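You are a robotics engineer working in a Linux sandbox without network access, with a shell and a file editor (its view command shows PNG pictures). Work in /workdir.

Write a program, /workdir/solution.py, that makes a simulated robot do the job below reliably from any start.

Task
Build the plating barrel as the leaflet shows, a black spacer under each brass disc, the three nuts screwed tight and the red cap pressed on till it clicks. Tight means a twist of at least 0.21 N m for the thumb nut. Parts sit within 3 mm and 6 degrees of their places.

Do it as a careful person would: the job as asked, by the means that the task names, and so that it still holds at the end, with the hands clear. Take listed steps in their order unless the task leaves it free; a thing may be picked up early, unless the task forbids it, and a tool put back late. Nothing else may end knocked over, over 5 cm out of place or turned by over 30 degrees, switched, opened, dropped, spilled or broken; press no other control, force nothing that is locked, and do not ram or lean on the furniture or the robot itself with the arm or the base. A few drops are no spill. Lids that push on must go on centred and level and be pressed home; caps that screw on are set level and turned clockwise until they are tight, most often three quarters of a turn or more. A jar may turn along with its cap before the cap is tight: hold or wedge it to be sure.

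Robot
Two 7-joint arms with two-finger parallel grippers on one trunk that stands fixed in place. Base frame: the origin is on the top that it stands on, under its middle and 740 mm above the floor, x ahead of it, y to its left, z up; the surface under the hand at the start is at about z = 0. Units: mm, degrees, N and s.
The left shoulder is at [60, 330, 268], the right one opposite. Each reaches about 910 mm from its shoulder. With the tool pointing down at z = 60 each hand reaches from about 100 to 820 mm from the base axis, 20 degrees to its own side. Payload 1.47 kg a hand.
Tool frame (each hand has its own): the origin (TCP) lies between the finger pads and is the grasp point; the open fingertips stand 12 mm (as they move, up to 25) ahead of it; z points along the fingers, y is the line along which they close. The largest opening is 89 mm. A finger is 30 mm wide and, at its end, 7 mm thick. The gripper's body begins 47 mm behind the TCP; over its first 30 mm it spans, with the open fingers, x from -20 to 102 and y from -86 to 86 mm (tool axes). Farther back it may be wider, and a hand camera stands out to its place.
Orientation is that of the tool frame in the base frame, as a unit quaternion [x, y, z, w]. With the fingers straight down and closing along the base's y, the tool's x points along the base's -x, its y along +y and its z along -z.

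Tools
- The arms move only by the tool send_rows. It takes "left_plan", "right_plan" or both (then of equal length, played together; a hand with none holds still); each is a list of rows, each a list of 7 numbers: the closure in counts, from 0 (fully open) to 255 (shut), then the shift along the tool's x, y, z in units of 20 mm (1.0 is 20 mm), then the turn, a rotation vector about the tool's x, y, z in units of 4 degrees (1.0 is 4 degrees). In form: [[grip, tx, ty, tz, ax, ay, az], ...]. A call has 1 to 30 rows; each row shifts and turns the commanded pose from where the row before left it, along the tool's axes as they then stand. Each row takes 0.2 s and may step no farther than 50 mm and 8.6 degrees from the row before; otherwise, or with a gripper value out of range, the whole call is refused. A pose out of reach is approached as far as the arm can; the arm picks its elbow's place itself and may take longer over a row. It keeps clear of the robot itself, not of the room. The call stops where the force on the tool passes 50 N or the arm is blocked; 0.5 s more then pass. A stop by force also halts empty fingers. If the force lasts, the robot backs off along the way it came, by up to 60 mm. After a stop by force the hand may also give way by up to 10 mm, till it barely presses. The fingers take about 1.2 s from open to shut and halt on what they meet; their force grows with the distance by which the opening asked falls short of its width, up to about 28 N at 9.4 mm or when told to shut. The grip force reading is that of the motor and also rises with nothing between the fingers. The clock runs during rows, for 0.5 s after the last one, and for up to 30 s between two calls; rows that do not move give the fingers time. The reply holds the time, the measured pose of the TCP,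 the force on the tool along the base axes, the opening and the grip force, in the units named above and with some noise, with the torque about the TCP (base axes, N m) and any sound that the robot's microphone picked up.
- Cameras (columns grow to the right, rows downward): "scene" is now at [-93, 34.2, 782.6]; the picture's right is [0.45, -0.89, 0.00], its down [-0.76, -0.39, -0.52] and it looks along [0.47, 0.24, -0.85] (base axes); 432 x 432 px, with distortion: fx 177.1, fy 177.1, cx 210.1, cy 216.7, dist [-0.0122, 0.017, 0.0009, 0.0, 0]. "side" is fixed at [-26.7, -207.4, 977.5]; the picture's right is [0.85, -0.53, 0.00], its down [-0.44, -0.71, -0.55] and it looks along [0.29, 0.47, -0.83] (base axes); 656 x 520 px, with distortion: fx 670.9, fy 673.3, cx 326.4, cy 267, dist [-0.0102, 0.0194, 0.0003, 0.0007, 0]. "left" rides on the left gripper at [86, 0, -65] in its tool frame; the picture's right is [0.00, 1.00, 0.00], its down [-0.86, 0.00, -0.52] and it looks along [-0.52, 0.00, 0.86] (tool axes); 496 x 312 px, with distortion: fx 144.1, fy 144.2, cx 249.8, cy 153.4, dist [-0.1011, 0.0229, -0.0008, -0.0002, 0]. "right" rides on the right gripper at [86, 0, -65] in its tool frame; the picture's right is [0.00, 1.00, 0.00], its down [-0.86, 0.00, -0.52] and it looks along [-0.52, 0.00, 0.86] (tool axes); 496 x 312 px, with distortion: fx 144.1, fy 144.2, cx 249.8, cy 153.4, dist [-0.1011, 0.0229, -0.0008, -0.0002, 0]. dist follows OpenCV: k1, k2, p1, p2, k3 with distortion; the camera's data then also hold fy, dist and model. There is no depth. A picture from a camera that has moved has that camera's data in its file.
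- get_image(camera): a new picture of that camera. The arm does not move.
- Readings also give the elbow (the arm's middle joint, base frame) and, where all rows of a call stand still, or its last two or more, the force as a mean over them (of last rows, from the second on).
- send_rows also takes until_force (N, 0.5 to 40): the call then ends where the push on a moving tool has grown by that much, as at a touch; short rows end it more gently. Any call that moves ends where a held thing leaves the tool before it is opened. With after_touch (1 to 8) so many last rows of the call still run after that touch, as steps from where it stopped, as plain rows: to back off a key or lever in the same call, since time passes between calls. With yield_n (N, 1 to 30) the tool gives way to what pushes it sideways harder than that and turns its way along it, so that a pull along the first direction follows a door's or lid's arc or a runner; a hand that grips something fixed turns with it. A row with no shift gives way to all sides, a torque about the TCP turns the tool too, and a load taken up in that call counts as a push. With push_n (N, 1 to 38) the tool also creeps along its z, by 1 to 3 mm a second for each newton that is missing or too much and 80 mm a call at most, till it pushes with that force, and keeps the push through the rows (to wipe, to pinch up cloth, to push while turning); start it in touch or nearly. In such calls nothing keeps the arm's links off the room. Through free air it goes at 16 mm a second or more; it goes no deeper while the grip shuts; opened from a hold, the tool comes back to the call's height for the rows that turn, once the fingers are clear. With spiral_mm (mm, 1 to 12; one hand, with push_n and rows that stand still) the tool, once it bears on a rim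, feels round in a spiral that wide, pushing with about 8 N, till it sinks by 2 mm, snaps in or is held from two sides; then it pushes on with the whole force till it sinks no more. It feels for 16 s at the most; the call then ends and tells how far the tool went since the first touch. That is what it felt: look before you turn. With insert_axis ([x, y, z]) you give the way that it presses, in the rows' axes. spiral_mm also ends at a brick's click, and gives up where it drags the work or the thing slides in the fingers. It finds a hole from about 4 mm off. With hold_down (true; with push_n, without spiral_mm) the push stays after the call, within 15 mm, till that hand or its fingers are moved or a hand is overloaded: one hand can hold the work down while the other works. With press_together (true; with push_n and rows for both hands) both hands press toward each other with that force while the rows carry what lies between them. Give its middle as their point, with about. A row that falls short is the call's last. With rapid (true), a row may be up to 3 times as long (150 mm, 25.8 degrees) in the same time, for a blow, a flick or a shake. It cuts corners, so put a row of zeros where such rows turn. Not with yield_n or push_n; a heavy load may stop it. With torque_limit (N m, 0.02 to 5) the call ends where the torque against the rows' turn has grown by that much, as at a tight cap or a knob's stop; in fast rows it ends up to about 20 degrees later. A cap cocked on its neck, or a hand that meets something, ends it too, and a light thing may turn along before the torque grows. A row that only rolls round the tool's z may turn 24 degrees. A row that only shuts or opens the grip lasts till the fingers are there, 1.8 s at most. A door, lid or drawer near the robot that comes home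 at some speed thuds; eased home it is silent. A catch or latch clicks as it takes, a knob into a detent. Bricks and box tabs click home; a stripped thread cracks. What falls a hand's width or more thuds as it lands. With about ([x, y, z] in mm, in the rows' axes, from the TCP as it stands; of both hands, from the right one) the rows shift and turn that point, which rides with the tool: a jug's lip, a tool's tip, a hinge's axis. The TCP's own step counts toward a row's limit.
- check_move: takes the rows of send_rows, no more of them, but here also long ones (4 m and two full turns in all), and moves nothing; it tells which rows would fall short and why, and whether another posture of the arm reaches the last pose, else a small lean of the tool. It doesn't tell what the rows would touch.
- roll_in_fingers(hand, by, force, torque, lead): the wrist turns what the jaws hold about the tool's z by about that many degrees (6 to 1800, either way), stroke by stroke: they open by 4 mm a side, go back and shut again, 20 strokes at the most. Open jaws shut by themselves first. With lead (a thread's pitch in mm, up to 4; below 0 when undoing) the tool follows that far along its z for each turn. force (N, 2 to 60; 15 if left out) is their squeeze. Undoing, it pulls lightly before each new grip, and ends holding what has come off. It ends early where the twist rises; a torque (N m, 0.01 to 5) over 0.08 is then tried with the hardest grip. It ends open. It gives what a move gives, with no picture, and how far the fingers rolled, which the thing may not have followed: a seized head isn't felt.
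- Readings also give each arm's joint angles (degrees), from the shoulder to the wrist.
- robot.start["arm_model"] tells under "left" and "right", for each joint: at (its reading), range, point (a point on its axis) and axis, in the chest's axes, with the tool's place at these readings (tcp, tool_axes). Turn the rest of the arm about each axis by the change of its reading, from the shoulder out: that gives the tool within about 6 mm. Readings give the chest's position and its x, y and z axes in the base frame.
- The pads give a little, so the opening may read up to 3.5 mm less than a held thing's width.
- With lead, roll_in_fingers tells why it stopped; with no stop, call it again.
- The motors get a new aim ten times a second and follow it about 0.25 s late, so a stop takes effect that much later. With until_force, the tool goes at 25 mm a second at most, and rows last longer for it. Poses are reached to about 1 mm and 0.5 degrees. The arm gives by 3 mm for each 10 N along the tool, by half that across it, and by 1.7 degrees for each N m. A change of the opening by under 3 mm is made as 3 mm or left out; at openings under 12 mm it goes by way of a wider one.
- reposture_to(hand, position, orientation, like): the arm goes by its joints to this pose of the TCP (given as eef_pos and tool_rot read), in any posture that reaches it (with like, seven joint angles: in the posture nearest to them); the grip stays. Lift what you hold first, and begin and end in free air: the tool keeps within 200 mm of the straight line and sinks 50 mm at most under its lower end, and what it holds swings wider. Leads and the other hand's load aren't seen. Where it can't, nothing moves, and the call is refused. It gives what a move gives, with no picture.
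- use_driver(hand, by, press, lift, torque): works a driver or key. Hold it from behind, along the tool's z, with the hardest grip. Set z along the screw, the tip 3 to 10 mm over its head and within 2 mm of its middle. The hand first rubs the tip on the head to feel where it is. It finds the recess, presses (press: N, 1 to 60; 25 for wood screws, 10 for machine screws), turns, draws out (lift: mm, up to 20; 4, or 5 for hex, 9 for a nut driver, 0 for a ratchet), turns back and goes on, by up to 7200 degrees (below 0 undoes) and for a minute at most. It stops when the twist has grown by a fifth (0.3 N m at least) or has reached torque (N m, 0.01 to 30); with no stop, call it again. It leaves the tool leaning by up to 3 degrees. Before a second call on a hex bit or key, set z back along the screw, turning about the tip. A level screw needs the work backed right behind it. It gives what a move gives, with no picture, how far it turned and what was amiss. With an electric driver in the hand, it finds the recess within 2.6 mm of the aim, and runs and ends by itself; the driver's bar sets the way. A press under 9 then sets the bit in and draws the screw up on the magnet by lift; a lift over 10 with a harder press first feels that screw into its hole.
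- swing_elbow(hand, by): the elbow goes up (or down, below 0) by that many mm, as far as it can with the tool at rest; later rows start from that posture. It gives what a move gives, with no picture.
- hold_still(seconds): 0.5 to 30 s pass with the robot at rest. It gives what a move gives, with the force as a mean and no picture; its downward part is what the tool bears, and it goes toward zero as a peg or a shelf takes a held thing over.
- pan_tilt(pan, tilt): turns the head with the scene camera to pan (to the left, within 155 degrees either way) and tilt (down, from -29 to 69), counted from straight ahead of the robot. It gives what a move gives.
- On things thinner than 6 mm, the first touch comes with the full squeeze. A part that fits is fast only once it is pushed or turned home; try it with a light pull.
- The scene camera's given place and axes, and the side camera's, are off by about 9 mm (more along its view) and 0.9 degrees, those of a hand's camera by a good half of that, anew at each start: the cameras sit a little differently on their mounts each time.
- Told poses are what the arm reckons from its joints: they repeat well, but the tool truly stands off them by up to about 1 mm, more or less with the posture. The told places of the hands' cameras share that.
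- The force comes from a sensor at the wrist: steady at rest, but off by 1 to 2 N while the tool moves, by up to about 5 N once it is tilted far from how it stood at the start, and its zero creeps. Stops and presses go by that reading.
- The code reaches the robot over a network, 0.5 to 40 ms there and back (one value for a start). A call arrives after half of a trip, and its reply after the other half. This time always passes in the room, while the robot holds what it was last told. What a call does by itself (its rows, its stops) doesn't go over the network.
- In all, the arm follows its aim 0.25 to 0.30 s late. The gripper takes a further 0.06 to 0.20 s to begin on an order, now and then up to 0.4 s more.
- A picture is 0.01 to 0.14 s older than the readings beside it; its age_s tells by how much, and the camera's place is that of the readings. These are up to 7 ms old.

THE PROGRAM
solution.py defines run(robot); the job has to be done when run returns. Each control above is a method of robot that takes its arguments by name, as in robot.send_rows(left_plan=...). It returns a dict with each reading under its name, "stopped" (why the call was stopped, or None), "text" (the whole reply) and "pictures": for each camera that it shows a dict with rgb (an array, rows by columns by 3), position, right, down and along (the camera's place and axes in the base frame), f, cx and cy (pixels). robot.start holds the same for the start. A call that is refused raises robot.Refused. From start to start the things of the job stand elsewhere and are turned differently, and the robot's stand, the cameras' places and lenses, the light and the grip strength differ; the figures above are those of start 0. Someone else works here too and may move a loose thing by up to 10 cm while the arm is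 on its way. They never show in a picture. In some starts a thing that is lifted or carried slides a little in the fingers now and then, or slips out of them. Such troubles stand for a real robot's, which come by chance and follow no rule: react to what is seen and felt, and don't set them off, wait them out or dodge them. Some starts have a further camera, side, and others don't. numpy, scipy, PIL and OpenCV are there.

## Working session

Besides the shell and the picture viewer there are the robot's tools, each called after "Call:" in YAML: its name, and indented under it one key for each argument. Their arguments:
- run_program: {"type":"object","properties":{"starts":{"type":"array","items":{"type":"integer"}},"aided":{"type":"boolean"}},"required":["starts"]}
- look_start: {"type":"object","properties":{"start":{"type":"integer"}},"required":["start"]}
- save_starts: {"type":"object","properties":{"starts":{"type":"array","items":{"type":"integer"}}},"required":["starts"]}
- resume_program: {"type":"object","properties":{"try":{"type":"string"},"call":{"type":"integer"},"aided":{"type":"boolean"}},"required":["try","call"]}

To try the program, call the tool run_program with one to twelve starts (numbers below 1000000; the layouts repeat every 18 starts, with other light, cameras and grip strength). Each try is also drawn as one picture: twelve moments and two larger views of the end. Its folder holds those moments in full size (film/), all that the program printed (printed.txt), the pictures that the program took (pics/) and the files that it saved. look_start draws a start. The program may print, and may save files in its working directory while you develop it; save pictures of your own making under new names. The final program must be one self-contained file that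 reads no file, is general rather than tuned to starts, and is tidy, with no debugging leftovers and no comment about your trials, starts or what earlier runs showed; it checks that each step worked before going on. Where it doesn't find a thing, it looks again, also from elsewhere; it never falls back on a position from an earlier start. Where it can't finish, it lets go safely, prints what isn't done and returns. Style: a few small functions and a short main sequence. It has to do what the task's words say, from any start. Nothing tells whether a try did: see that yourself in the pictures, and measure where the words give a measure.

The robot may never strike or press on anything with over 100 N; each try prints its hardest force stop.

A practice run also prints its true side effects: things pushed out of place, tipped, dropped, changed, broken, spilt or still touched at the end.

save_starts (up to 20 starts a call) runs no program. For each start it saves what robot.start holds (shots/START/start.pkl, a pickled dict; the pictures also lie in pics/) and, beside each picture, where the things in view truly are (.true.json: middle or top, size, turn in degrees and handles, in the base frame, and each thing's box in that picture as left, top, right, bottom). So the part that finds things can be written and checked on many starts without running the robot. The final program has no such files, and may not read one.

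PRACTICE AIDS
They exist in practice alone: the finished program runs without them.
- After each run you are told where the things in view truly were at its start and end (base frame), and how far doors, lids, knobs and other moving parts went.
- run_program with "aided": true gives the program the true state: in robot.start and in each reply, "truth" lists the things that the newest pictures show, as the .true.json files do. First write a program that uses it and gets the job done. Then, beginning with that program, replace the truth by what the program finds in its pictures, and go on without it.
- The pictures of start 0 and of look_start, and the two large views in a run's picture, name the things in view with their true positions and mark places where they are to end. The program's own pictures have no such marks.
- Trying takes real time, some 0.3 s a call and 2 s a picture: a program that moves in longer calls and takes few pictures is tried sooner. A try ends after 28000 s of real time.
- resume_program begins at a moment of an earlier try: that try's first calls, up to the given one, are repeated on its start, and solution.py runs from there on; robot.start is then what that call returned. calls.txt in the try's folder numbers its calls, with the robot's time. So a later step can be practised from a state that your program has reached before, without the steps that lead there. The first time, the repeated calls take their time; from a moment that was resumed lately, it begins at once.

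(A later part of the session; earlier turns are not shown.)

```bash
cd /workdir && cat src/35_shapes.py src/40_bench.py
```

```text
def box(length, width, z, sign, foot=None):
    corners = np.array([[1, 1], [-1, 1], [-1, -1], [1, -1], [1, 1]]) * [length / 2, width / 2]
    return np.vstack([side(a, b, z, sign, int(max(2, flat(b - a) / 7)), foot) for a, b in zip(corners, corners[1:])])


def roller(start, end, radius, axis, sign, ends=(0, 180)):
    """Edge points of a cylinder that lies along x with its axis at a height."""
    flanks = [[x, way * radius, axis + radius / 4, 90 * way, sign, axis - radius / 4]
              for way in (-1, 1) for x in np.arange(start + 1.2, end, 2.5)]
    return np.array(flanks + [[start if way else end, y, axis + rise, way, sign, axis - rise]
                              for way in ends for y in np.linspace(-0.8, 0.8, int(0.8 * radius)) * radius
                              for rise in [np.sqrt(radius**2 - y**2)]])


def copies(shape, angles):
    return np.vstack([placed(shape, np.array([0, 0, 0, angle])) for angle in angles])


def slot(filled):
    """The tops of the two half posts beside the wheel's slot on the x axis, and of a panel between them."""
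    corners = [(45.4, 26.2), (45.4, 19), (48.4, 19), (48.4, 25.7), (56, 25.7), (56, 19.2), (58.5, 19.2), (58.5, 33.8)]
    half = np.vstack([side(a, b, 107.5, sign, count) for a, b, sign, count
                      in zip(corners, corners[1:], (0, 0, 1, 1, 1, 0, 0), (3, 1, 2, 3, 2, 1, 5))])
    if filled:
        half = np.vstack([half[half[:, 4] == 0], side((54.4, 0), (54.4, 20), 106, 1, 3), side((49.6, 20), (49.6, 0), 106, 1, 3)])
    return np.vstack([half, half * [1, -1, 1, -1, 1, 1]])


def slot_place(angle):
    return *52 * unit(angle)[:2], 16, angle + 90


def wheel_shape(filled=()):
    return np.vstack([copies(slot(angle in filled), [angle]) for angle in SLOTS] + [ring(80.5, 16, -1)])


SLOTS, STUDS, RACK_SLOTS = range(30, 360, 60), range(0, 360, 120), range(-85, 86, 34)
LEANS, TURNING = (0, 20, -20, 35, -35, -50, -60), (40, -50, -60)
HUB = np.vstack([ring(15, 26, 1), ring(5.5, 26, -1), ring(5.5, 26, -1)])
PLATE = np.vstack([ring(76, 10, -1, 0)[::2], ring(19, 24, 1)[::2], ring(10, 24, -1)])
PANEL = box(48, 5, 90, 1)
UPRIGHTS = np.array([[x, 2.5 * way, z, 90 * way, 1, z] for x in (-23, 23) for way in (-1, 1) for z in range(30, 90, 12)])

# solids: half length, half width, rounding, top; tips: height of the fingertips in a grip; lip: its edge as seen in a grip
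Kind = namedtuple("Kind", "solids shape channel width tips lip period leans turns",
                  defaults=(None, LIGHT, 0, 0, None, 15, LEANS, None))
KINDS = {
    "mast": Kind([(0, 0, 52, 900)]),
    "base": Kind([(0, 0, 80, 90), (0, 0, 72, 300)]),
    "wall": Kind([(500, 2000, 0, 2000)]),
    "leaflet": Kind([(0, 215, 0, 275)], np.vstack([side((0, 210), (0, -210), 3, 1, 40), side((0, -210), (14, -210), 3, 1, 4),
                                                   side((14, 210), (0, 210), 3, 1, 4)])),
    "tray": Kind([(115, 95, 0, 18)], box(230, 190, 18, 1), WARM),
    "rack": Kind([(35, 108, 0, 30)], box(70, 216, 30, 1), WARM, period=180),
    "wheel": Kind([(0, 0, 81, 16), (0, 0, 68, 131), (0, 0, 10, 160)], np.vstack([wheel_shape(), HUB]), period=120),
    "plate": Kind([(0, 0, 76, 10), (0, 0, 19, 24)], np.vstack([PLATE, copies(ring(5, 10, -1, centre=(61.5, 0)), STUDS)]),
                  LIGHT, 37.5, 11.5, arc(76, 10, -1), 120, (0,)),
    "panel": Kind([(24, 2.5, 0, 90)], np.vstack([PANEL, UPRIGHTS]), LIGHT, 4.8, 76, side((23.5, -2), (23.5, 2), 0, 1, 3),
                  180, (0, 20, -20, 30, -30)),
    "stray panel": Kind([]),
    "rod": Kind([(0, 0, 12, 14), (0, 0, 5, 131)], np.vstack([ring(4.5, 130, 1), ring(12, 13, 1, 10)]), RED, 10, 104,
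                arc(11.5, 10, 1), 15, (0,)),
    "spacer": Kind([(0, 0, 9, 16)], ring(9, 16, -1, 0), LIGHT, 18, 2.5, arc(8.3, 0, -1)),
    "disc": Kind([(0, 0, 18, 8)], np.vstack([ring(18, 8, 1, 0), ring(5.5, 8, -1)]), YELLOW, 36, 1, arc(17.3, 0, 1)),
    "nut": Kind([(0, 0, 15, 16)], np.vstack([ring(14.3, 16, 1, 5), ring(4, 16, -1)]), BLUE, 29.6, 3.5,
                np.vstack([arc(14, 5, 1), ring(4, 15.5, -1)])),
    "bush": Kind([(0, 0, 16, 22)], np.vstack([ring(16, 22, 1, 12), ring(5.5, 22, -1)]), LIGHT, 32, 14, ring(5.5, 22, -1)),
    "cap": Kind([(0, 0, 9.5, 16)], ring(9.5, 16, 1, 0), RED, 18.8, 5, arc(9, 0, 1)),
}


def fallen(name, shape, channel, width, tips, *turns):
    """A part that has fallen over; if it lies, its top is toward x.

    turns: what a quarter turn makes of it, the height of a point of its axis before and after, and the angle."""
    radius = flat(shape).max()
    KINDS[name] = Kind([(0, 0, radius, shape[:, 2].max())], shape, channel, width, tips, None,
                       15 if "upturned" in name else 90 if radius < 30 else 180, (0, 20, -20, 35, -35), turns)


fallen("lying panel", box(90, 48, 5, 1, 0), LIGHT, 48, -1.5, "panel", 2.5, 45, 90)
fallen("lying edgewise panel", box(90, 5, 48, 1), LIGHT, 4.8, 15, "panel", 24, 45, 90)
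fallen("lying rod", np.vstack([roller(-65, 66, 5, 9, 1), roller(-55, -52, 12, 12, 1)]), RED, 10, 1, "rod", 8.8, 65, 93.4)
fallen("lying spacer", roller(-8, 8, 9, 9, -1), LIGHT, 18, 2, "spacer", 9, 8, 90)
fallen("lying cap", roller(-8, 8, 9.5, 9.5, 1), RED, 18.8, 2, "cap", 9.5, 8, 90)
fallen("lying nut", np.vstack([roller(-5.5, 5.5, 14.3, 15, 1), roller(-10.5, -5.5, 8, 15, 1, [180])]), BLUE, 29.6, 8, "nut", 15, 10.5, 90)
fallen("lying bush", np.vstack([roller(-5, 5, 16, 16, 1), roller(-17, -5, 9, 16, 1, [180])]), LIGHT, 32, 9, "bush", 16, 17, 90)
fallen("upturned cap", ring(5, 16, -1), RED, 18.8, 2, "lying cap", 8, 9.5, 90)
fallen("upturned nut", np.vstack([ring(14.3, 11, 1, 0), ring(4, 16, -1)]), BLUE, 29.6, 1, "lying nut", 5.5, 15, 90)
fallen("upturned bush", np.vstack([ring(9, 22, 1), ring(5.5, 22, -1)]), LIGHT, 32, 1, "lying bush", 5, 16, 90)


def postures(name):
    return [other for other in KINDS if other.split()[-1] == name.split()[-1]]


def turns_to_try(name):
    return range(0, 360, 4 if KINDS[name].solids[0][2] > 40 else 12) if "lying" in name else (0,)


class Thing:
    """Something on the bench, with the pose (x, y, z, yaw) of its foot."""

    def __init__(self, name, pose):
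        self.become(name, pose)

    def become(self, name, pose):
        self.name, self.kind, self.pose = name, KINDS[name], np.array(pose, float)
        self.shape, self.solids = self.kind.shape, self.kind.solids

    def at(self, x, y, z=0, yaw=0):
        """A pose given in the thing's own frame."""
        return self.pose + [*(turn(self.pose[3] * UP) @ [x, y, z]), yaw]

    def distance(self, points):
        local = (points - self.pose[:3]) @ turn(self.pose[3] * UP)
        if self.name == "leaflet":  # it leans back by 30 degrees on a stand
            local[..., 0] = np.minimum(local[..., 0] * 0.866 - local[..., 2] * 0.5, 0)
        return np.min([np.hypot(np.maximum(flat(np.maximum(abs(local[..., :2]) - [x, y], 0)) - rounding, 0),
                                np.maximum(local[..., 2] - top, 0)) for x, y, rounding, top in self.solids], 0)
GRID = np.stack(np.meshgrid(np.arange(-100, 720, 2), np.arange(-760, 900, 2), indexing="ij"), -1).astype(np.float32)
GROUND = np.dstack([GRID, 0 * GRID[..., 0]])
CENTRE = (248, 95)  # of the part of a picture that the fingers leave free
OVERVIEW = {  # bearing and distance from the shoulder, and turn of the camera
    "left": ((45, 330, 0), (0, 320, 0), (-45, 380, 0), (-50, 520, 130), (-40, 260, 130), (40, 260, 130)),
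    "right": ((0, 320, 0), (45, 380, 0), (35, 420, 130), (50, 260, 130))}


def edge_field(pictures, z, channel, soft=0.08):
    """The edges at height z seen from above, averaged over the pictures: what lies at other heights blurs away."""
    total, weights = np.zeros(GRID.shape, np.float32), np.full(GRID.shape[:2], 0.2, np.float32)
    for picture in pictures:
        eye = picture.camera()[0]
        weight = np.clip(1.6 - flat(GRID - eye[:2]) / eye[2], 0, 1)
        left, top, width, height = cv2.boundingRect(np.uint8(weight > 0))
        part = np.s_[top:top + height, left:left + width]
        pixels = picture.project(GROUND[part] + z * UP).astype(np.float32)
        view = cv2.remap(np.log(picture.colours[:182]) @ channel, pixels, None, cv2.INTER_LINEAR, borderValue=np.nan)
        slope = np.dstack(np.gradient(cv2.GaussianBlur(view, (3, 3), 0)))
        weight = weight[part] * np.isfinite(flat(slope))
        total[part] += np.nan_to_num(slope * (weight / np.hypot(flat(slope), soft))[..., None])
        weights[part] += weight
    return total / weights[..., None]


def match(field, shape, yaws=(0,)):
    """For each place on the bench, how well the shape fits there, and its best turn."""
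    scores = []
    for yaw in yaws:
        turned = placed(shape, np.array([0, 0, 0, yaw]))
        cells = np.rint(turned[:, :2] / 2).astype(int)
        half = abs(cells).max()
        kernel = np.zeros((2 * half + 1, 2 * half + 1, 2), np.float32)
        np.add.at(kernel, tuple((cells + half).T), -unit(turned[:, 3])[:, :2] * turned[:, 4:5] / len(shape))
        scores.append(sum(cv2.filter2D(field[..., i], -1, kernel[..., i], borderType=cv2.BORDER_CONSTANT) for i in (0, 1)))
    return np.max(scores, 0), np.array(yaws)[np.argmax(scores, 0)]


def peaks(scores, yaws, count, apart):
    """The best poses (x, y, 0, yaw), each with its score."""
    found = []
    for _ in range(count):
        cell = np.unravel_index(scores.argmax(), scores.shape)
        found.append((np.array([*GRID[cell], 0, yaws[cell]], float), scores[cell]))
        scores = np.where(flat(GRID - GRID[cell]) < apart, -1, scores)
    return found


def clearance(points, things):
    return np.min([thing.distance(points) for thing in things], 0)


def nearest_views(pictures, pose, count):
    return sorted(pictures, key=lambda picture: flat(picture.project(pose[:3]) - CENTRE))[:count]


def spot_slate(pictures, name, shape, allowed=True):
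    """The wheel or the end plate: the slate-coloured disc whose details fit best; and its score."""
    z, radius = (115, 74) if shape[:, 2].min() > 100 else (12, 78)
    scores, yaws = match(edge_field(pictures, z, WARM + LIGHT / 3, 0.04), np.vstack([ring(radius, 0, -1), ring(radius + 4, 0, -1)]))
    pose, score = max((search([picture], shape, LIGHT, pose, 18, range(0, 120, 4))
                       for pose, _ in peaks(np.where(allowed, scores, -1), yaws, 3, 100)
                       for picture in nearest_views(pictures, pose, 2)), key=lambda found: found[1])
    return Thing(name, pose), score


def turned_to_stud(pictures, pose):
    """Of the wheel's two poses, the one with a bright stud on its x axis."""
    wheel = Thing("wheel", pose)
    feet = np.array([wheel.at(*61.5 * unit(angle)[:2], 109)[:3] for angle in range(0, 360, 60)])
    light = np.array([picture.sample(picture.project(feet), LIGHT) for picture in pictures])
    return wheel.at(0, 0, 0, 60 * (np.nanmean(light[:, 1::2]) > np.nanmean(light[:, ::2])))


def spot(pictures, name, z, allowed=True, count=1, yaws=(0,), earlier=None):
    """The likeliest things of a kind with their feet at height z, each with its score.

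    earlier: older pictures, and the cells in which whatever they show does not count."""
    kind = KINDS[name]
    z_edges = z + kind.shape[:, [2, 5]].mean()
    scores, turns = match(edge_field(pictures, z_edges, kind.channel), kind.shape, yaws)
    if earlier:
        old = match(edge_field(earlier[0], z_edges, kind.channel), kind.shape, yaws)[0]
        scores = scores - earlier[1] * np.maximum(cv2.dilate(old, np.ones((5, 5))), 0)
    return [(Thing(name, pose + [0, 0, z, 0]), score)
            for pose, score in peaks(np.where(allowed, scores, -1), turns, count, max(25, 1.5 * flat(kind.shape).max()))]


def spot_rack(pictures, allowed=True):
    """The rack, by its wood and the row of panels in it."""
    row = np.vstack([placed(PANEL, [0, y, 0, 0]) for y in RACK_SLOTS])
    wood, tops = edge_field(pictures, 30, WARM), edge_field(pictures, 98, LIGHT)
    yaws = np.arange(0, 180, 3)
    scores = np.array([match(wood, KINDS["rack"].shape, [yaw])[0] + match(tops, row, [yaw])[0] for yaw in yaws])
    pose, score = peaks(np.where(allowed, scores.max(0) / 2, -1), yaws[scores.argmax(0)], 1, 1)[0]
    return Thing("rack", pose), score


class Bench:
    """The two arms and all that is known to stand in their way."""

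    def __init__(self, robot):
        self.arms = [Arm(robot, "left"), Arm(robot, "right")]
        self.things = [Thing("mast", [0, 0, 0, 0])] + [Thing("base", [*arm.shoulder[:2], 0, 0]) for arm in self.arms]
        self.working, self.hold, self.plan, self.failed = self.arms[1], None, None, []
        self.handle, self.dragged, self.earlier, self.filled = None, np.zeros(3), None, []

    def named(self, name):
        return [thing for thing in self.things if thing.name == name]

    def racked(self):
        return [panel for panel in self.named("panel") if panel.pose[2] == 8]

    def slots(self, angles):
        """Panels as they would stand in these slots of the wheel."""
        return [Thing("panel", self.wheel.at(*slot_place(angle))) for angle in angles]

    def remove(self, thing):
        self.things = [other for other in self.things if other is not thing]

    def other(self, arm):
        return self.arms[arm is self.arms[0]]

    def use(self, arm):
        if arm is not self.working and not self.working.park():
            raise Trouble(f"the {self.working.side} arm cannot get out of the way")
        self.working = arm

    def free(self, room):
        """The grid cells that are so far from every known thing."""
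        return clearance(GROUND, self.things) > room

    def area(self):
        """Two corners of the stretch of bench that the kit stands on."""
        ys = [thing.pose[1] for thing in self.things if thing.name in ("tray", "rack", "wheel")]
        return (100, min(ys) - 60), (470, max(ys) + 280)

    def overview(self):
        pictures = []
        for arm in self.arms:
            self.use(arm)
            arm.rise()
            for direction, radius, roll in OVERVIEW[arm.side]:
                if arm.fly(at_height(arm.shoulder + radius * unit(direction), TRAVEL), pointing(direction + roll)):
                    pictures.append(arm.look())
        return pictures

    def circle(self, arm, centre):
        """Pictures of the wheel from all round."""
        self.use(arm)
        arm.rise()
        pictures, away = [], unit(bearing(centre - self.other(arm).shoulder))
        for roll, z, back in ((135, 200, 40), (45, 200, 40), (0, 250, 86), (-45, 200, 40), (-135, 200, 40)):
            for shift in (0, 50, 100):
                heading = bearing(centre - arm.shoulder) + roll
                out = centre - back * unit(heading) + shift * away - arm.shoulder
                pos = at_height(arm.shoulder + unit(bearing(out)) * np.clip(flat(out), 180, 660), z)
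                if arm.fly(pos, pointing(heading)):
                    pictures.append(arm.look())
                    break
        arm.rise()
        return pictures

    def add(self, name, found, least, count=1):
        things = [thing for thing, score in sorted(found, key=lambda one: -one[1])[:count] if score > least]
        if len(things) < count:
            raise Trouble(f"not found: {name}")
        self.things += things
        return things[0]

    def survey(self):
        """Find everything, and calibrate the hand cameras on the wheel."""
        del self.things[3:]
        pictures = self.overview()
        self.wheel = self.add("wheel", [spot_slate(pictures, "wheel", KINDS["wheel"].shape)], 0.25)
        for arm in self.arms[::-1]:
            far = [picture for picture in pictures if picture.arm is arm
                   and all(abs(picture.project(self.wheel.pose[:3] + 50 * UP) - CENTRE) < [150, 75])]
            close = self.circle(arm, self.wheel.pose[:3])
            self.wheel.pose = turned_to_stud(close, calibrate(arm, close + far, self.wheel.shape, self.wheel.pose))
            pictures += close
        self.find_furnishings(pictures)
        for name, count in (("nut", 3), ("disc", 3), ("bush", 1), ("spacer", 3)):
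            self.add(name, self.spot_parts(pictures, name, count), 0.3, count)
        self.earlier = pictures, clearance(GROUND, [thing for thing in self.things if thing.kind.width]) > 5

    def find_furnishings(self, pictures):
        tray = self.add("tray", spot(pictures, "tray", 0, self.free(60), yaws=range(0, 180, 3)), 0.3)
        rack = self.add("rack", [spot_rack(pictures, self.free(20))], 0.2)
        self.add("plate", [spot_slate(pictures, "plate", KINDS["plate"].shape, self.free(60))], 0.2)
        self.things += [Thing("panel", rack.at(0, y, 8)) for y in RACK_SLOTS]
        self.things += [leaflet for leaflet, score in spot(pictures, "leaflet", 0, self.free(15) & (GRID[..., 0] > 300), 2,
                                                           range(-25, 26)) if score > 0.38]
        wall = min([725] + [leaflet.pose[0] + 290 for leaflet in self.named("leaflet")])  # the leaflets lean toward it
        self.things.append(Thing("wall", [wall + 500, 0, 0, 0]))
        cap = spot(pictures, "cap", 20, self.on(tray))[0][0]
        tray.pose[3] += 180 * ((cap.pose - tray.pose)[:3] @ unit(tray.pose[3] + 90) < 0)
        self.things += [Thing("rod", tray.at(-84, 62, 9)), Thing("cap", tray.at(28, 62, 20))]
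        self.rod_hole = self.things[-2].pose

    def views(self, centre, offsets=(-30,)):
        """Pictures of a place from several sides, with the hand so far beyond it, but over the kit."""
        arm, pictures, centre = self.working, [], at_height(np.clip(centre[:2], *self.area()), 0)
        arm.rise()
        for roll, offset in product((-100, 0, 100), offsets):
            heading = bearing(centre - arm.shoulder) + roll
            out = centre + offset * unit(heading) - arm.shoulder
            pos = at_height(arm.shoulder + unit(bearing(out)) * np.clip(flat(out), 220, 600), TRAVEL)
            pos[0] = min(pos[0], 520)
            if arm.fly(pos, pointing(heading)):
                pictures.append(arm.look())
        return pictures

    def find_again(self, thing):
        """Look for the wheel, the plate or the rack after it has moved: first nearby, then all over the bench."""
        self.remove(thing)
        pictures = self.views(thing.pose[:3])
        for reach in (200, 2000):
            pictures += self.overview() if reach > 200 or not pictures else []
            near = flat(GRID - thing.pose[:2]) < reach
            if thing.name == "rack":
                found, score = spot_rack(pictures, near)
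            else:
                found, score = spot_slate(pictures, thing.name, thing.shape, near & self.free(60))
            if score > 0.2:
                turned = wrap(found.pose[3] - thing.pose[3], 180 if thing.name == "rack" else 60 if thing is self.wheel else 120)
                self.move(thing, np.r_[found.pose[:3], thing.pose[3] + turned])
                return self.things.append(thing)
        raise GiveUp(f"the {thing.name} is nowhere to be seen")

    def move(self, thing, pose):
        """Note a thing's new pose; the rack takes its panels along."""
        panels = self.racked() * (thing.name == "rack")
        slots = [(panel.pose - thing.pose)[:3] @ unit(thing.pose[3] + 90) for panel in panels]
        thing.pose = pose
        for panel, y in zip(panels, slots):
            panel.pose = thing.at(0, RACK_SLOTS[np.argmin(abs(y - RACK_SLOTS))], 8)

    def holders(self, name):
        """The vacant places in which the rod or a panel can stand."""
        if name != "panel":
            return [Thing(name, self.rod_hole)] * (name == "rod")
        slots = [Thing(name, self.named("rack")[0].at(0, y, 8)) for y in RACK_SLOTS]
        return [slot for slot in slots if all(flat(slot.pose - panel.pose) > 17 for panel in self.named(name))]

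    def on(self, tray):
        return tray.distance(GROUND) == 0

    def spot_parts(self, pictures, name, count):
        """Small parts of a kind, on the bench or on the tray."""
        if name == "rod":
            return [(one, search(nearest_views(pictures, one.pose, 3), one.shape, one.kind.channel, one.pose, 3)[1])
                    for one in self.holders(name)]
        tray = self.named("tray")[0]
        bore = flat(GRID - tray.at(-28, 62)[:2]) < 16
        others = [thing for thing in self.things if thing is not tray]
        free = clearance(GROUND, others) > (5 if KINDS[name].turns else KINDS[name].width / 2)
        levels = [(0, ~self.on(tray)), (18, self.on(tray) & ~bore)] + [(6, bore)] * (name == "bush")
        kit = self.named("wheel") + self.named("rack") + [tray]
        return [(thing, score - clearance(thing.pose[:3], kit) / 1500) for z, where in levels
                for thing, score in spot(pictures, name, z, free & where, count + 3, turns_to_try(name), self.earlier)]
```

```bash
cd /workdir && cat src/50_plan.py src/60_handle.py
```

```text
Plan = namedtuple("Plan", "cost arm thing heading lean pos rot")


def gripper(opening):
    """Points on the underside of the gripper and its camera, in the tool frame."""
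    half = opening / 2
    fingers = [(15, half, 25), (15, half + 7, 25), (15, half + 13, 14), (15, half + 13, -22),
               (8, 52 + 0.42 * opening, -35 - 0.35 * opening), (30, 50, -85), (30, 45, -260)]
    body = [(-50, 30, -260), (-58, 18, -131), (-58, 18, -75), (-27, 45, -75), (-20, 50, -47), (20, 50, -47), (30, 45, -85),
            (55, 15, -100), (73, 15, -72), (90, 15, -62), (110, 15, -92), (50, 30, -170), (50, 30, -260)]
    fingers, body = (np.vstack([np.linspace(a, b, 2 + int(np.linalg.norm(np.subtract(a, b)) / 8))
                                for a, b in zip(corners, corners[1:])]) for corners in (fingers, body))
    return np.vstack([fingers * [x, y, 1] for x in np.linspace(-1, 1, 5) for y in (-1, 1)]
                     + [body * [1, y, 1] for y in np.linspace(-1, 1, 7)])


def grasp(thing, heading, lean=0, short=0):
    """The tool's pose with the fingers on a thing; a leaning tool uses the pads' lower corners, unless it stops short."""
    rot = pointing(heading, lean)
    point = thing.pose[:3] + 37 * (lean in TURNING and "panel" in thing.name) * np.sign(lean) * unit(heading)
    lowest = 25 * np.cos(np.radians(lean)) + 15 * abs(np.sin(np.radians(lean)))
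    return at_height(point - rot @ [(8 - short) * np.sign(lean), 0, 20], thing.pose[2] + thing.kind.tips + lowest), rot


def standoff(rot):
    """The way back from a grasp to where the camera sees the thing ahead of the fingers."""
    return -55 * rot[:, 2] if rot[2, 0] > 0 else 55 * UP


def rights(thing, heading, lean):
    """Whether a quarter turn from this grip would bring a fallen part nearer to upright."""
    along = np.sign(lean) * unit(heading - thing.pose[3])[0]
    return "upturned" in thing.name or (abs(along) if thing.name.endswith(("spacer", "panel")) else along) > 0.5


def plans(bench, thing, holds=None, held=None, short=0):
    """The ways to take a thing, or to set the held one in its place, by pairs of arm and lean; the best first."""
    width, twist = (held.width, held.twist) if held else (thing.kind.width, 0)
    holds = [(held.arm, held.lean)] if held else list(holds or product(bench.arms, thing.kind.leans))
    body, found = gripper(width + 14), []
    near = [other for other in bench.things if 0.5 < other.distance(thing.pose[:3]) < 300
            or other.name == "stray panel" or thing.kind.turns and other.name in ("wheel", "panel")]
    for (arm, lean), heading in product(holds, thing.pose[3] - twist + np.arange(0, 360, thing.kind.period)):
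        if thing.kind.turns and lean in TURNING and not held and not rights(thing, heading, lean):
            continue
        pos, rot = held.tool([*thing.pose[:3], heading + twist], thing.pose[2]) if held else grasp(thing, heading, lean, short)
        wrist, points = pos - 247 * rot[:, 2] - arm.shoulder, pos + body @ rot.T
        roll, span = wrap(heading - bearing(wrist)), np.hypot(flat(wrist) - 76, wrist[2])
        if span > 108 and flat(wrist) < 660 and abs(roll) < (170 if lean else 155):
            points = np.vstack([points, points + standoff(rot)]) if lean < 0 and not held else points
            room = min(clearance(points, near).min(), flat(points - bench.other(arm).shoulder).min() - 127)
            cost = (abs(roll) / 60 + max(0, 135 - span) / 6 + max(0, flat(wrist) - 540) / 40 + abs(lean) / 15
                    + max(0, 14 - room) / 2 + (arm is not bench.working) + short / 2)
            cost += max(0, 50 - abs(roll)) / 10 * (lean < -30)  # the tool would come into line with the forearm
            cost += 5 * sum((plan.arm, plan.lean) == (arm, lean) and abs(wrap(plan.heading - heading)) < 35
                            and flat(plan.thing.pose - thing.pose) < 15 for plan in bench.failed)
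            if room > 2:
                found.append(Plan(cost, arm, thing, heading, lean, pos, rot))
    return sorted(found, key=lambda plan: plan.cost)


def grips(bench, thing):
    """All ways to take a thing; in a tight corner, the pads' far edges only just reach past its middle."""
    leans = (1, -1, 20, -20) if thing.solids[0][3] > 15 else (1, -1)
    options = plans(bench, thing)
    for short in (13, 18) * bool(flat(thing.shape).max() < 25):
        options = options or plans(bench, thing, product(bench.arms, leans), short=short)
    return options


def sweep(bench, arm, pose):
    """The widest clockwise turn that the hand has room for at a nut: its first heading and its angle."""
    middle = bearing(pose[:3] - arm.shoulder)
    rolls = np.sort([wrap(plan.heading - middle) for plan in plans(bench, Thing("nut", pose), [(arm, 0)])])
    rolls = max(np.split(rolls, np.flatnonzero(np.diff(rolls) > 16) + 1), key=len)
    return middle + rolls[-1], rolls[-1] - rolls[0]


def hover(bench, options, opening=None):
    """Fly to above the first of the plans that the arm can really get down to."""
    for plan in options[:12]:
        above = at_height(plan.pos, TRAVEL)
        if plan.arm.posture(above, plan.rot) is not None:
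            bench.use(plan.arm)
            plan.arm.rise()
            if opening:
                plan.arm.fingers(opening)
            if plan.arm.fly(above, plan.rot) and plan.arm.can_slide(plan.pos):
                bench.plan = plan
                return plan
        bench.failed.append(plan)
    raise Trouble("neither hand can get there")


def approach(bench, options):
    """Bring an open hand to just short of a thing; gives the plan that it took."""
    plan = hover(bench, options, options and options[0].thing.kind.width + 14)
    if plan.lean < 0:
        plan.arm.slide(plan.pos + 90 * UP, step=30)
    plan.arm.slide(plan.pos + standoff(plan.rot), step=30)
    return plan


def margin(bench, thing):
    """The room between a thing's outline and the other things."""
    return clearance(placed(thing.shape, thing.pose)[:, :3] * [1, 1, 0], [other for other in bench.things if other is not thing]).min()


def free_spots(bench, name, start):
    """Roomy places amid the kit where a part can be set down, the handiest first."""
    (near, right), (far, left), kind = *bench.area(), KINDS[name]
    spots = np.array([[x, y, 0] for x in range(near, far, 20) for y in np.arange(right, left, 20)])
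    room = np.minimum(clearance(spots, bench.things), clearance(spots, bench.named("base")) - 80)
    order = np.argsort(flat(spots - start) / 20 - np.minimum(room, kind.solids[0][2] + 55))
    parts = (Thing(name, [*spots[i], yaw]) for i in order if room[i] > 25 for yaw in range(0, kind.period, 30))
    return (part for part in parts if margin(bench, part) > 12)


def rests(bench, hold, holds=None):
    """The ways to put a held part down, in its holder if it will go in, so that it can be taken again with one of these holds."""
    name = hold.thing.name
    spots = chain(bench.holders(name) if hold.misses < 2 else [], free_spots(bench, name, hold.arm.pos))
    return (plan for spot in spots for plan in plans(bench, spot, held=hold)[:2]
            if plan.cost < 14 and plans(bench, Thing(name, [*spot.pose[:3], plan.heading + hold.twist]), holds))
FEEL = [(0, 0), (1.3, 0), (-1.3, 0), (0, 1.3), (0, -1.3), (2.6, 0), (-2.6, 0), (1.5, 1.5), (-1.5, -1.5), (1.5, -1.5),
        (-1.5, 1.5), (0, 2.6), (0, -2.6)]


class Hold:
    """A thing between the fingers, and how it sits there."""

    def __init__(self, bench, arm, thing, lean, pos, rot, width):
        self.bench, self.arm, self.thing, self.lean, self.width = bench, arm, thing, lean, width
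        self.offset = (thing.pose[:3] - pos) @ rot * [1, 0, 1]
        self.twist = wrap(thing.pose[3] - bearing(rot[:, 0])) if thing.name.startswith(("plate", "lying")) else 0
        self.sight_line, self.slid, self.slack = -rot[2], 0, thing.solids[-1][3] - thing.kind.tips + 1
        self.misses = 0

    def pose(self):
        return np.array([*(self.arm.pos + self.arm.rot @ self.offset), bearing(self.arm.rot[:, 0]) + self.twist])

    def tool(self, pose, z):
        """The tool's pose that puts the thing's foot at height z over a pose."""
        rot = pointing(pose[3] - self.twist, self.lean)
        return at_height(pose, z) - rot @ self.offset, rot

    def lower(self, pose, z, speed, force):
        return self.arm.lower(at_height(pose, z) - self.arm.rot @ self.offset, speed, force)

    def check(self):
        if self.thing.kind.turns and self.arm.opening > 3:  # a part that lay askew may settle between the fingers
            self.width = float(self.arm.opening)
        if self.arm.opening < self.width - 2.5:
            self.bench.hold = None
            raise Lost(self.thing)

    def measure(self, picture):
        """See how the thing sits. The camera tells it only across its line of sight; if low, it has likely slid down."""
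        kind, pose = self.thing.kind, self.pose() - [0, 0, 0, self.twist]
        lip, ahead = placed(kind.lip, pose)[:, :3].mean(0) - picture.camera()[0], unit(pose[3])
        self.sight_line = lip @ self.arm.rot / -lip[2]
        shift, score = scan(picture, kind.lip, kind.channel, pose, ahead, 14)
        if score > 0.03 and (abs(shift) > 1.5 or self.thing.name == "panel"):
            self.offset += shift * ahead @ self.arm.rot
            if shift > 1.5:
                self.slip(shift * lip[2] / (lip @ ahead))

    def slip(self, drop):
        """Take the thing to be so much farther along the line of sight, if it can have slid so far and still be held."""
        if -1.5 < self.slid + drop < self.slack:
            self.slid, self.offset = self.slid + drop, self.offset + self.sight_line * drop

    def touches(self, z):
        """The thing's foot has met something at this height: that settles where on the line of sight it is."""
        if abs(self.pose()[2] - z) > 1.5:
            self.slip(self.pose()[2] - z)

    def quarter_turn(self):
        """From now on carry a fallen part with the tool leaning the other way, which turns the part toward upright."""
        name, before, after, angle = self.thing.kind.turns
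        middle = self.offset + before * pointing(0, self.lean)[2]
        self.twist = 90 if self.thing.name == "lying panel" else 180 * (self.lean < 0)
        self.lean -= angle * np.sign(self.lean)
        up = pointing(0, self.lean)[2]
        corner = min(up @ [x, 0, 25] for x in (-15, 15))
        self.offset, self.sight_line = middle - up * max(after, middle @ up - corner + 1), -up
        self.thing.become(name, self.thing.pose)

    def release(self):
        self.arm.fingers(max(14, self.width + 9))
        self.bench.hold = None
        self.arm.slide(self.arm.pos + 20 * UP, step=10)


def locate(bench, thing, pictures, reach=14):
    """Bring a thing's pose up to date from pictures that should show it."""
    turning = thing.kind.period > 15
    pose = search(pictures, thing.shape, thing.kind.channel, thing.pose, reach, (-4, -2, 0, 2, 4) if turning else (0,))[0]
    pose, support = fit(pictures, thing.shape, thing.kind.channel, pose, (0, 1, 3) if turning else (0, 1))
    if support < 0.2:
        raise Lost(thing)
    bench.move(thing, pose)


def locate_racked(bench, panel, picture):
    """Seen edge on, a panel's ends are unclear: its place along the slot is taken from the rack."""
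    rack = bench.named("rack")[0]
    rack.shape = box(70, 216, 30, 1, 0)
    locate(bench, rack, [picture], 10)
    shift, score = scan(picture, panel.shape, LIGHT, panel.pose, unit(panel.pose[3] + 90), 4)
    if score < 0.03:
        raise Lost(panel)
    panel.pose = panel.at(0, shift)


def pick(bench, options):
    _, arm, thing, _, lean, pos, rot = approach(bench, options)
    before, fell = thing.pose, bool(thing.kind.turns)
    if thing in bench.racked():
        locate_racked(bench, thing, arm.look())
    elif not fell and thing.name != "panel":
        locate(bench, thing, [arm.look()])
    if thing.name == "rod" and thing.pose[2]:
        bench.rod_hole = thing.pose
    spin = turn((thing.pose - before)[3] * UP)
    pos, rot = thing.pose[:3] + spin @ (pos - before[:3]), spin @ rot
    arm.slide(pos + (45 if fell else 30) * UP, rot, step=10)
    if arm.lower(pos, 10 if fell else 25) or fell:
        arm.fingers(0)
        if arm.opening > 3 if fell else abs(arm.opening - thing.kind.width) < 2:
            bench.hold = Hold(bench, arm, thing, lean, arm.pos, arm.rot, float(arm.opening))
            bench.remove(thing)
            arm.slide(arm.pos + 30 * UP, step=8)
            arm.rise()
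            return bench.hold.check()
        arm.fingers(thing.kind.width + 14)
    arm.slide(arm.pos + 30 * UP, step=10)
    raise Lost(thing)


def set_aside(bench, holds=None):
    """Put the held part down where it can be taken again with one of these holds."""
    hold = bench.hold
    plan = hover(bench, list(islice(rests(bench, hold, holds), 12)))
    hold.check()
    hold.thing.pose = pose = np.r_[plan.thing.pose[:3], plan.heading + hold.twist]
    if pose[2]:
        seat(hold, enter(hold, pose, 18 if hold.thing.name == "rod" else 32))
    else:
        hold.arm.slide(*hold.tool(pose, 100), step=20)
        seat(hold, pose, 100, 8)
    bench.things.append(hold.thing)


def routes(bench, goal):
    """The ways to pick up a part for this place, the best first; and the holds that can set it there, with their costs."""
    leans = goal.kind.leans if goal.name == "panel" else (0,)
    holds = {(plan.arm, plan.lean): plan.cost for plan in plans(bench, goal, product(bench.arms, leans))[::-1]}
    if goal.name == "nut":
        holds = {hold: cost for hold, cost in holds.items() if sweep(bench, hold[0], goal.pose)[1] > 70}
    options = [plan._replace(cost=plan.cost + holds.get((plan.arm, plan.lean), min(holds.values()) + 12))
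               for part in bench.named(goal.name) if holds for plan in grips(bench, part)]
    options = [plan for plan in options if plan.thing not in bench.racked()] or options
    return sorted(options, key=lambda plan: plan.cost), holds


def drag(bench, shift):
    """Draw the wheel along the bench by what stands out of its middle."""
    name, z = bench.handle
    _, arm, handle, heading, *_ = hover(bench, plans(bench, Thing(name, bench.wheel.at(0, 0, z)), product(bench.arms, [0])), 44)
    arm.slide(at_height(arm.pos, 215), step=30)
    locate(bench, bench.wheel, [arm.look()])
    handle.pose = start = bench.wheel.at(0, 0, z)
    arm.slide(grasp(handle, heading)[0] + 25 * UP, step=10)
    if arm.lower(grasp(handle, heading)[0]):
        arm.fingers(0)
        arm.slide(arm.pos + shift, step=3, until_force=8)
        arm.fingers(44)
        bench.wheel.pose[:2] = arm.pos[:2]
    bench.find_again(bench.wheel)
    bench.dragged += at_height(bench.wheel.pose - start, 0)


def roomier(bench, name, place):
    """The shift of the wheel that makes a part easiest to bring, or None if it is easy enough as it is."""
    def effort():
        return min([plan.cost for plan in routes(bench, Thing(name, wheel.at(*place)))[0]], default=99)

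    wheel, start, best = bench.wheel, bench.wheel.pose, None
    least, others = effort(), [thing for thing in bench.things if thing is not wheel]
    for reach, angle in product((35, 70, 105), range(0, 360, 30)):
        wheel.pose = start + [*reach * unit(angle), 0]
        if least > 21 and clearance(np.linspace(start, wheel.pose, 6)[1:, :3], others).min() > 84:
            cost = effort() + 3 + reach / 35
            if cost < least:
                least, best = cost, reach * unit(angle)
    wheel.pose = start
    return best


def fetch(bench, name, place):
    """Get a part into a hand and above its place (x, y, z, yaw) on the wheel; gives the place as the hand is turned."""
    shift = roomier(bench, name, place) if bench.handle and not bench.hold else None
    if shift is not None:
        drag(bench, shift)
    goal = Thing(name, bench.wheel.at(*place))
    options, holds = routes(bench, goal)
    if not bench.hold:
        pick(bench, options)
    if (bench.hold.arm, bench.hold.lean) not in holds:
        set_aside(bench, holds)
        pick(bench, plans(bench, bench.things[-1], holds))
    inward = (bench.wheel.pose - goal.pose)[:3]  # the camera sees most from over the wheel's middle
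    plan = hover(bench, sorted(plans(bench, goal, held=bench.hold), key=lambda plan: plan.cost - inward @ unit(plan.heading) / 10))
    bench.hold.check()
    return (*place[:3], plan.heading + bench.hold.twist - bench.wheel.pose[3])


def sight(bench, place, z):
    """Come down to height z over the place; see where exactly it is, and how the part sits in the fingers."""
    hold = bench.hold
    hold.arm.slide(at_height(hold.arm.pos, z), step=30)
    hold.check()
    picture = hold.arm.look()
    if hold.thing.name != "plate":
        locate(bench, bench.wheel, [picture])
    hold.measure(picture)
    return bench.wheel.at(*place)


def gauge(hold, pose, rim):
    """The rod's holes are too shallow to tell a rod that has slid from one that is stuck: it first touches down beside them."""
    beside = pose + [*10 * hold.arm.rot[:, 1], 0]
    hold.arm.slide(*hold.tool(beside, min(rim + 7 + hold.slack, hold.pose()[2])), step=20)
    hold.lower(beside, rim - hold.slid - 3, 12, 3)
    hold.touches(rim)
    hold.arm.slide(hold.arm.pos + 5 * UP, step=5)


def enter(hold, pose, rim, depth=6):
    """Bring the thing's foot in, at least so deep below a rim at that height, feeling about for the way in."""
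    if hold.thing.name == "rod":
        gauge(hold, pose, rim)
    hold.arm.slide(*hold.tool(pose, min(rim + 7 + hold.slack, hold.pose()[2])), step=20)
    for shift in FEEL:
        aim = pose + [*(pointing(bearing(hold.arm.rot[:, 0])) @ [*shift, 0]), 0]
        if hold.lower(aim, rim + 2.5, 15, 4):
            hold.lower(aim, rim - depth - 3, 7, 4)
        if rim - depth < hold.pose()[2] < rim - 4:
            hold.lower(aim, rim - depth - 3, 7, 9)
        hold.check()
        if hold.pose()[2] < rim - depth:
            return aim
        hold.touches(rim)
        hold.arm.slide(hold.arm.pos + 5 * UP, step=5)
    hold.misses += 1
    raise Trouble(f"the {hold.thing.name} will not go in")


def seat(hold, pose, play=16, beyond=0.5):
    """Lower the thing till it touches, at most `play` above its pose, or is a little beyond it; and let go."""
    if hold.lower(pose, pose[2] + 4, 25, 8):
        hold.lower(pose, pose[2] - beyond, 7, 5)
    hold.check()
    if hold.pose()[2] > pose[2] + play:
        raise Trouble(f"the {hold.thing.name} will not go home")
    hold.release()


def shows(picture, thing):
    shape = {"plate": PLATE, "panel": PANEL}.get(thing.name, thing.shape)  # what the wheel leaves in sight of them
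    pose, score = search([picture], shape, thing.kind.channel, thing.pose, 2)
    return score + fit([picture], shape, thing.kind.channel, pose, (2,))[1] > (0.45 if thing.name == "plate" else 0.7)


def confirm(bench, name, place):
    """Look whether the part just let go of sits in its place on the wheel; if in doubt, look again from all round."""
    arm = bench.working
    arm.rise(215)
    if not shows(arm.look(), Thing(name, bench.wheel.at(*place))):
        bench.find_again(bench.wheel)
        part = Thing(name, bench.wheel.at(*place))
        if not any(shows(picture, part) for picture in bench.circle(arm, bench.wheel.pose[:3])):
            raise Lost(part)
```

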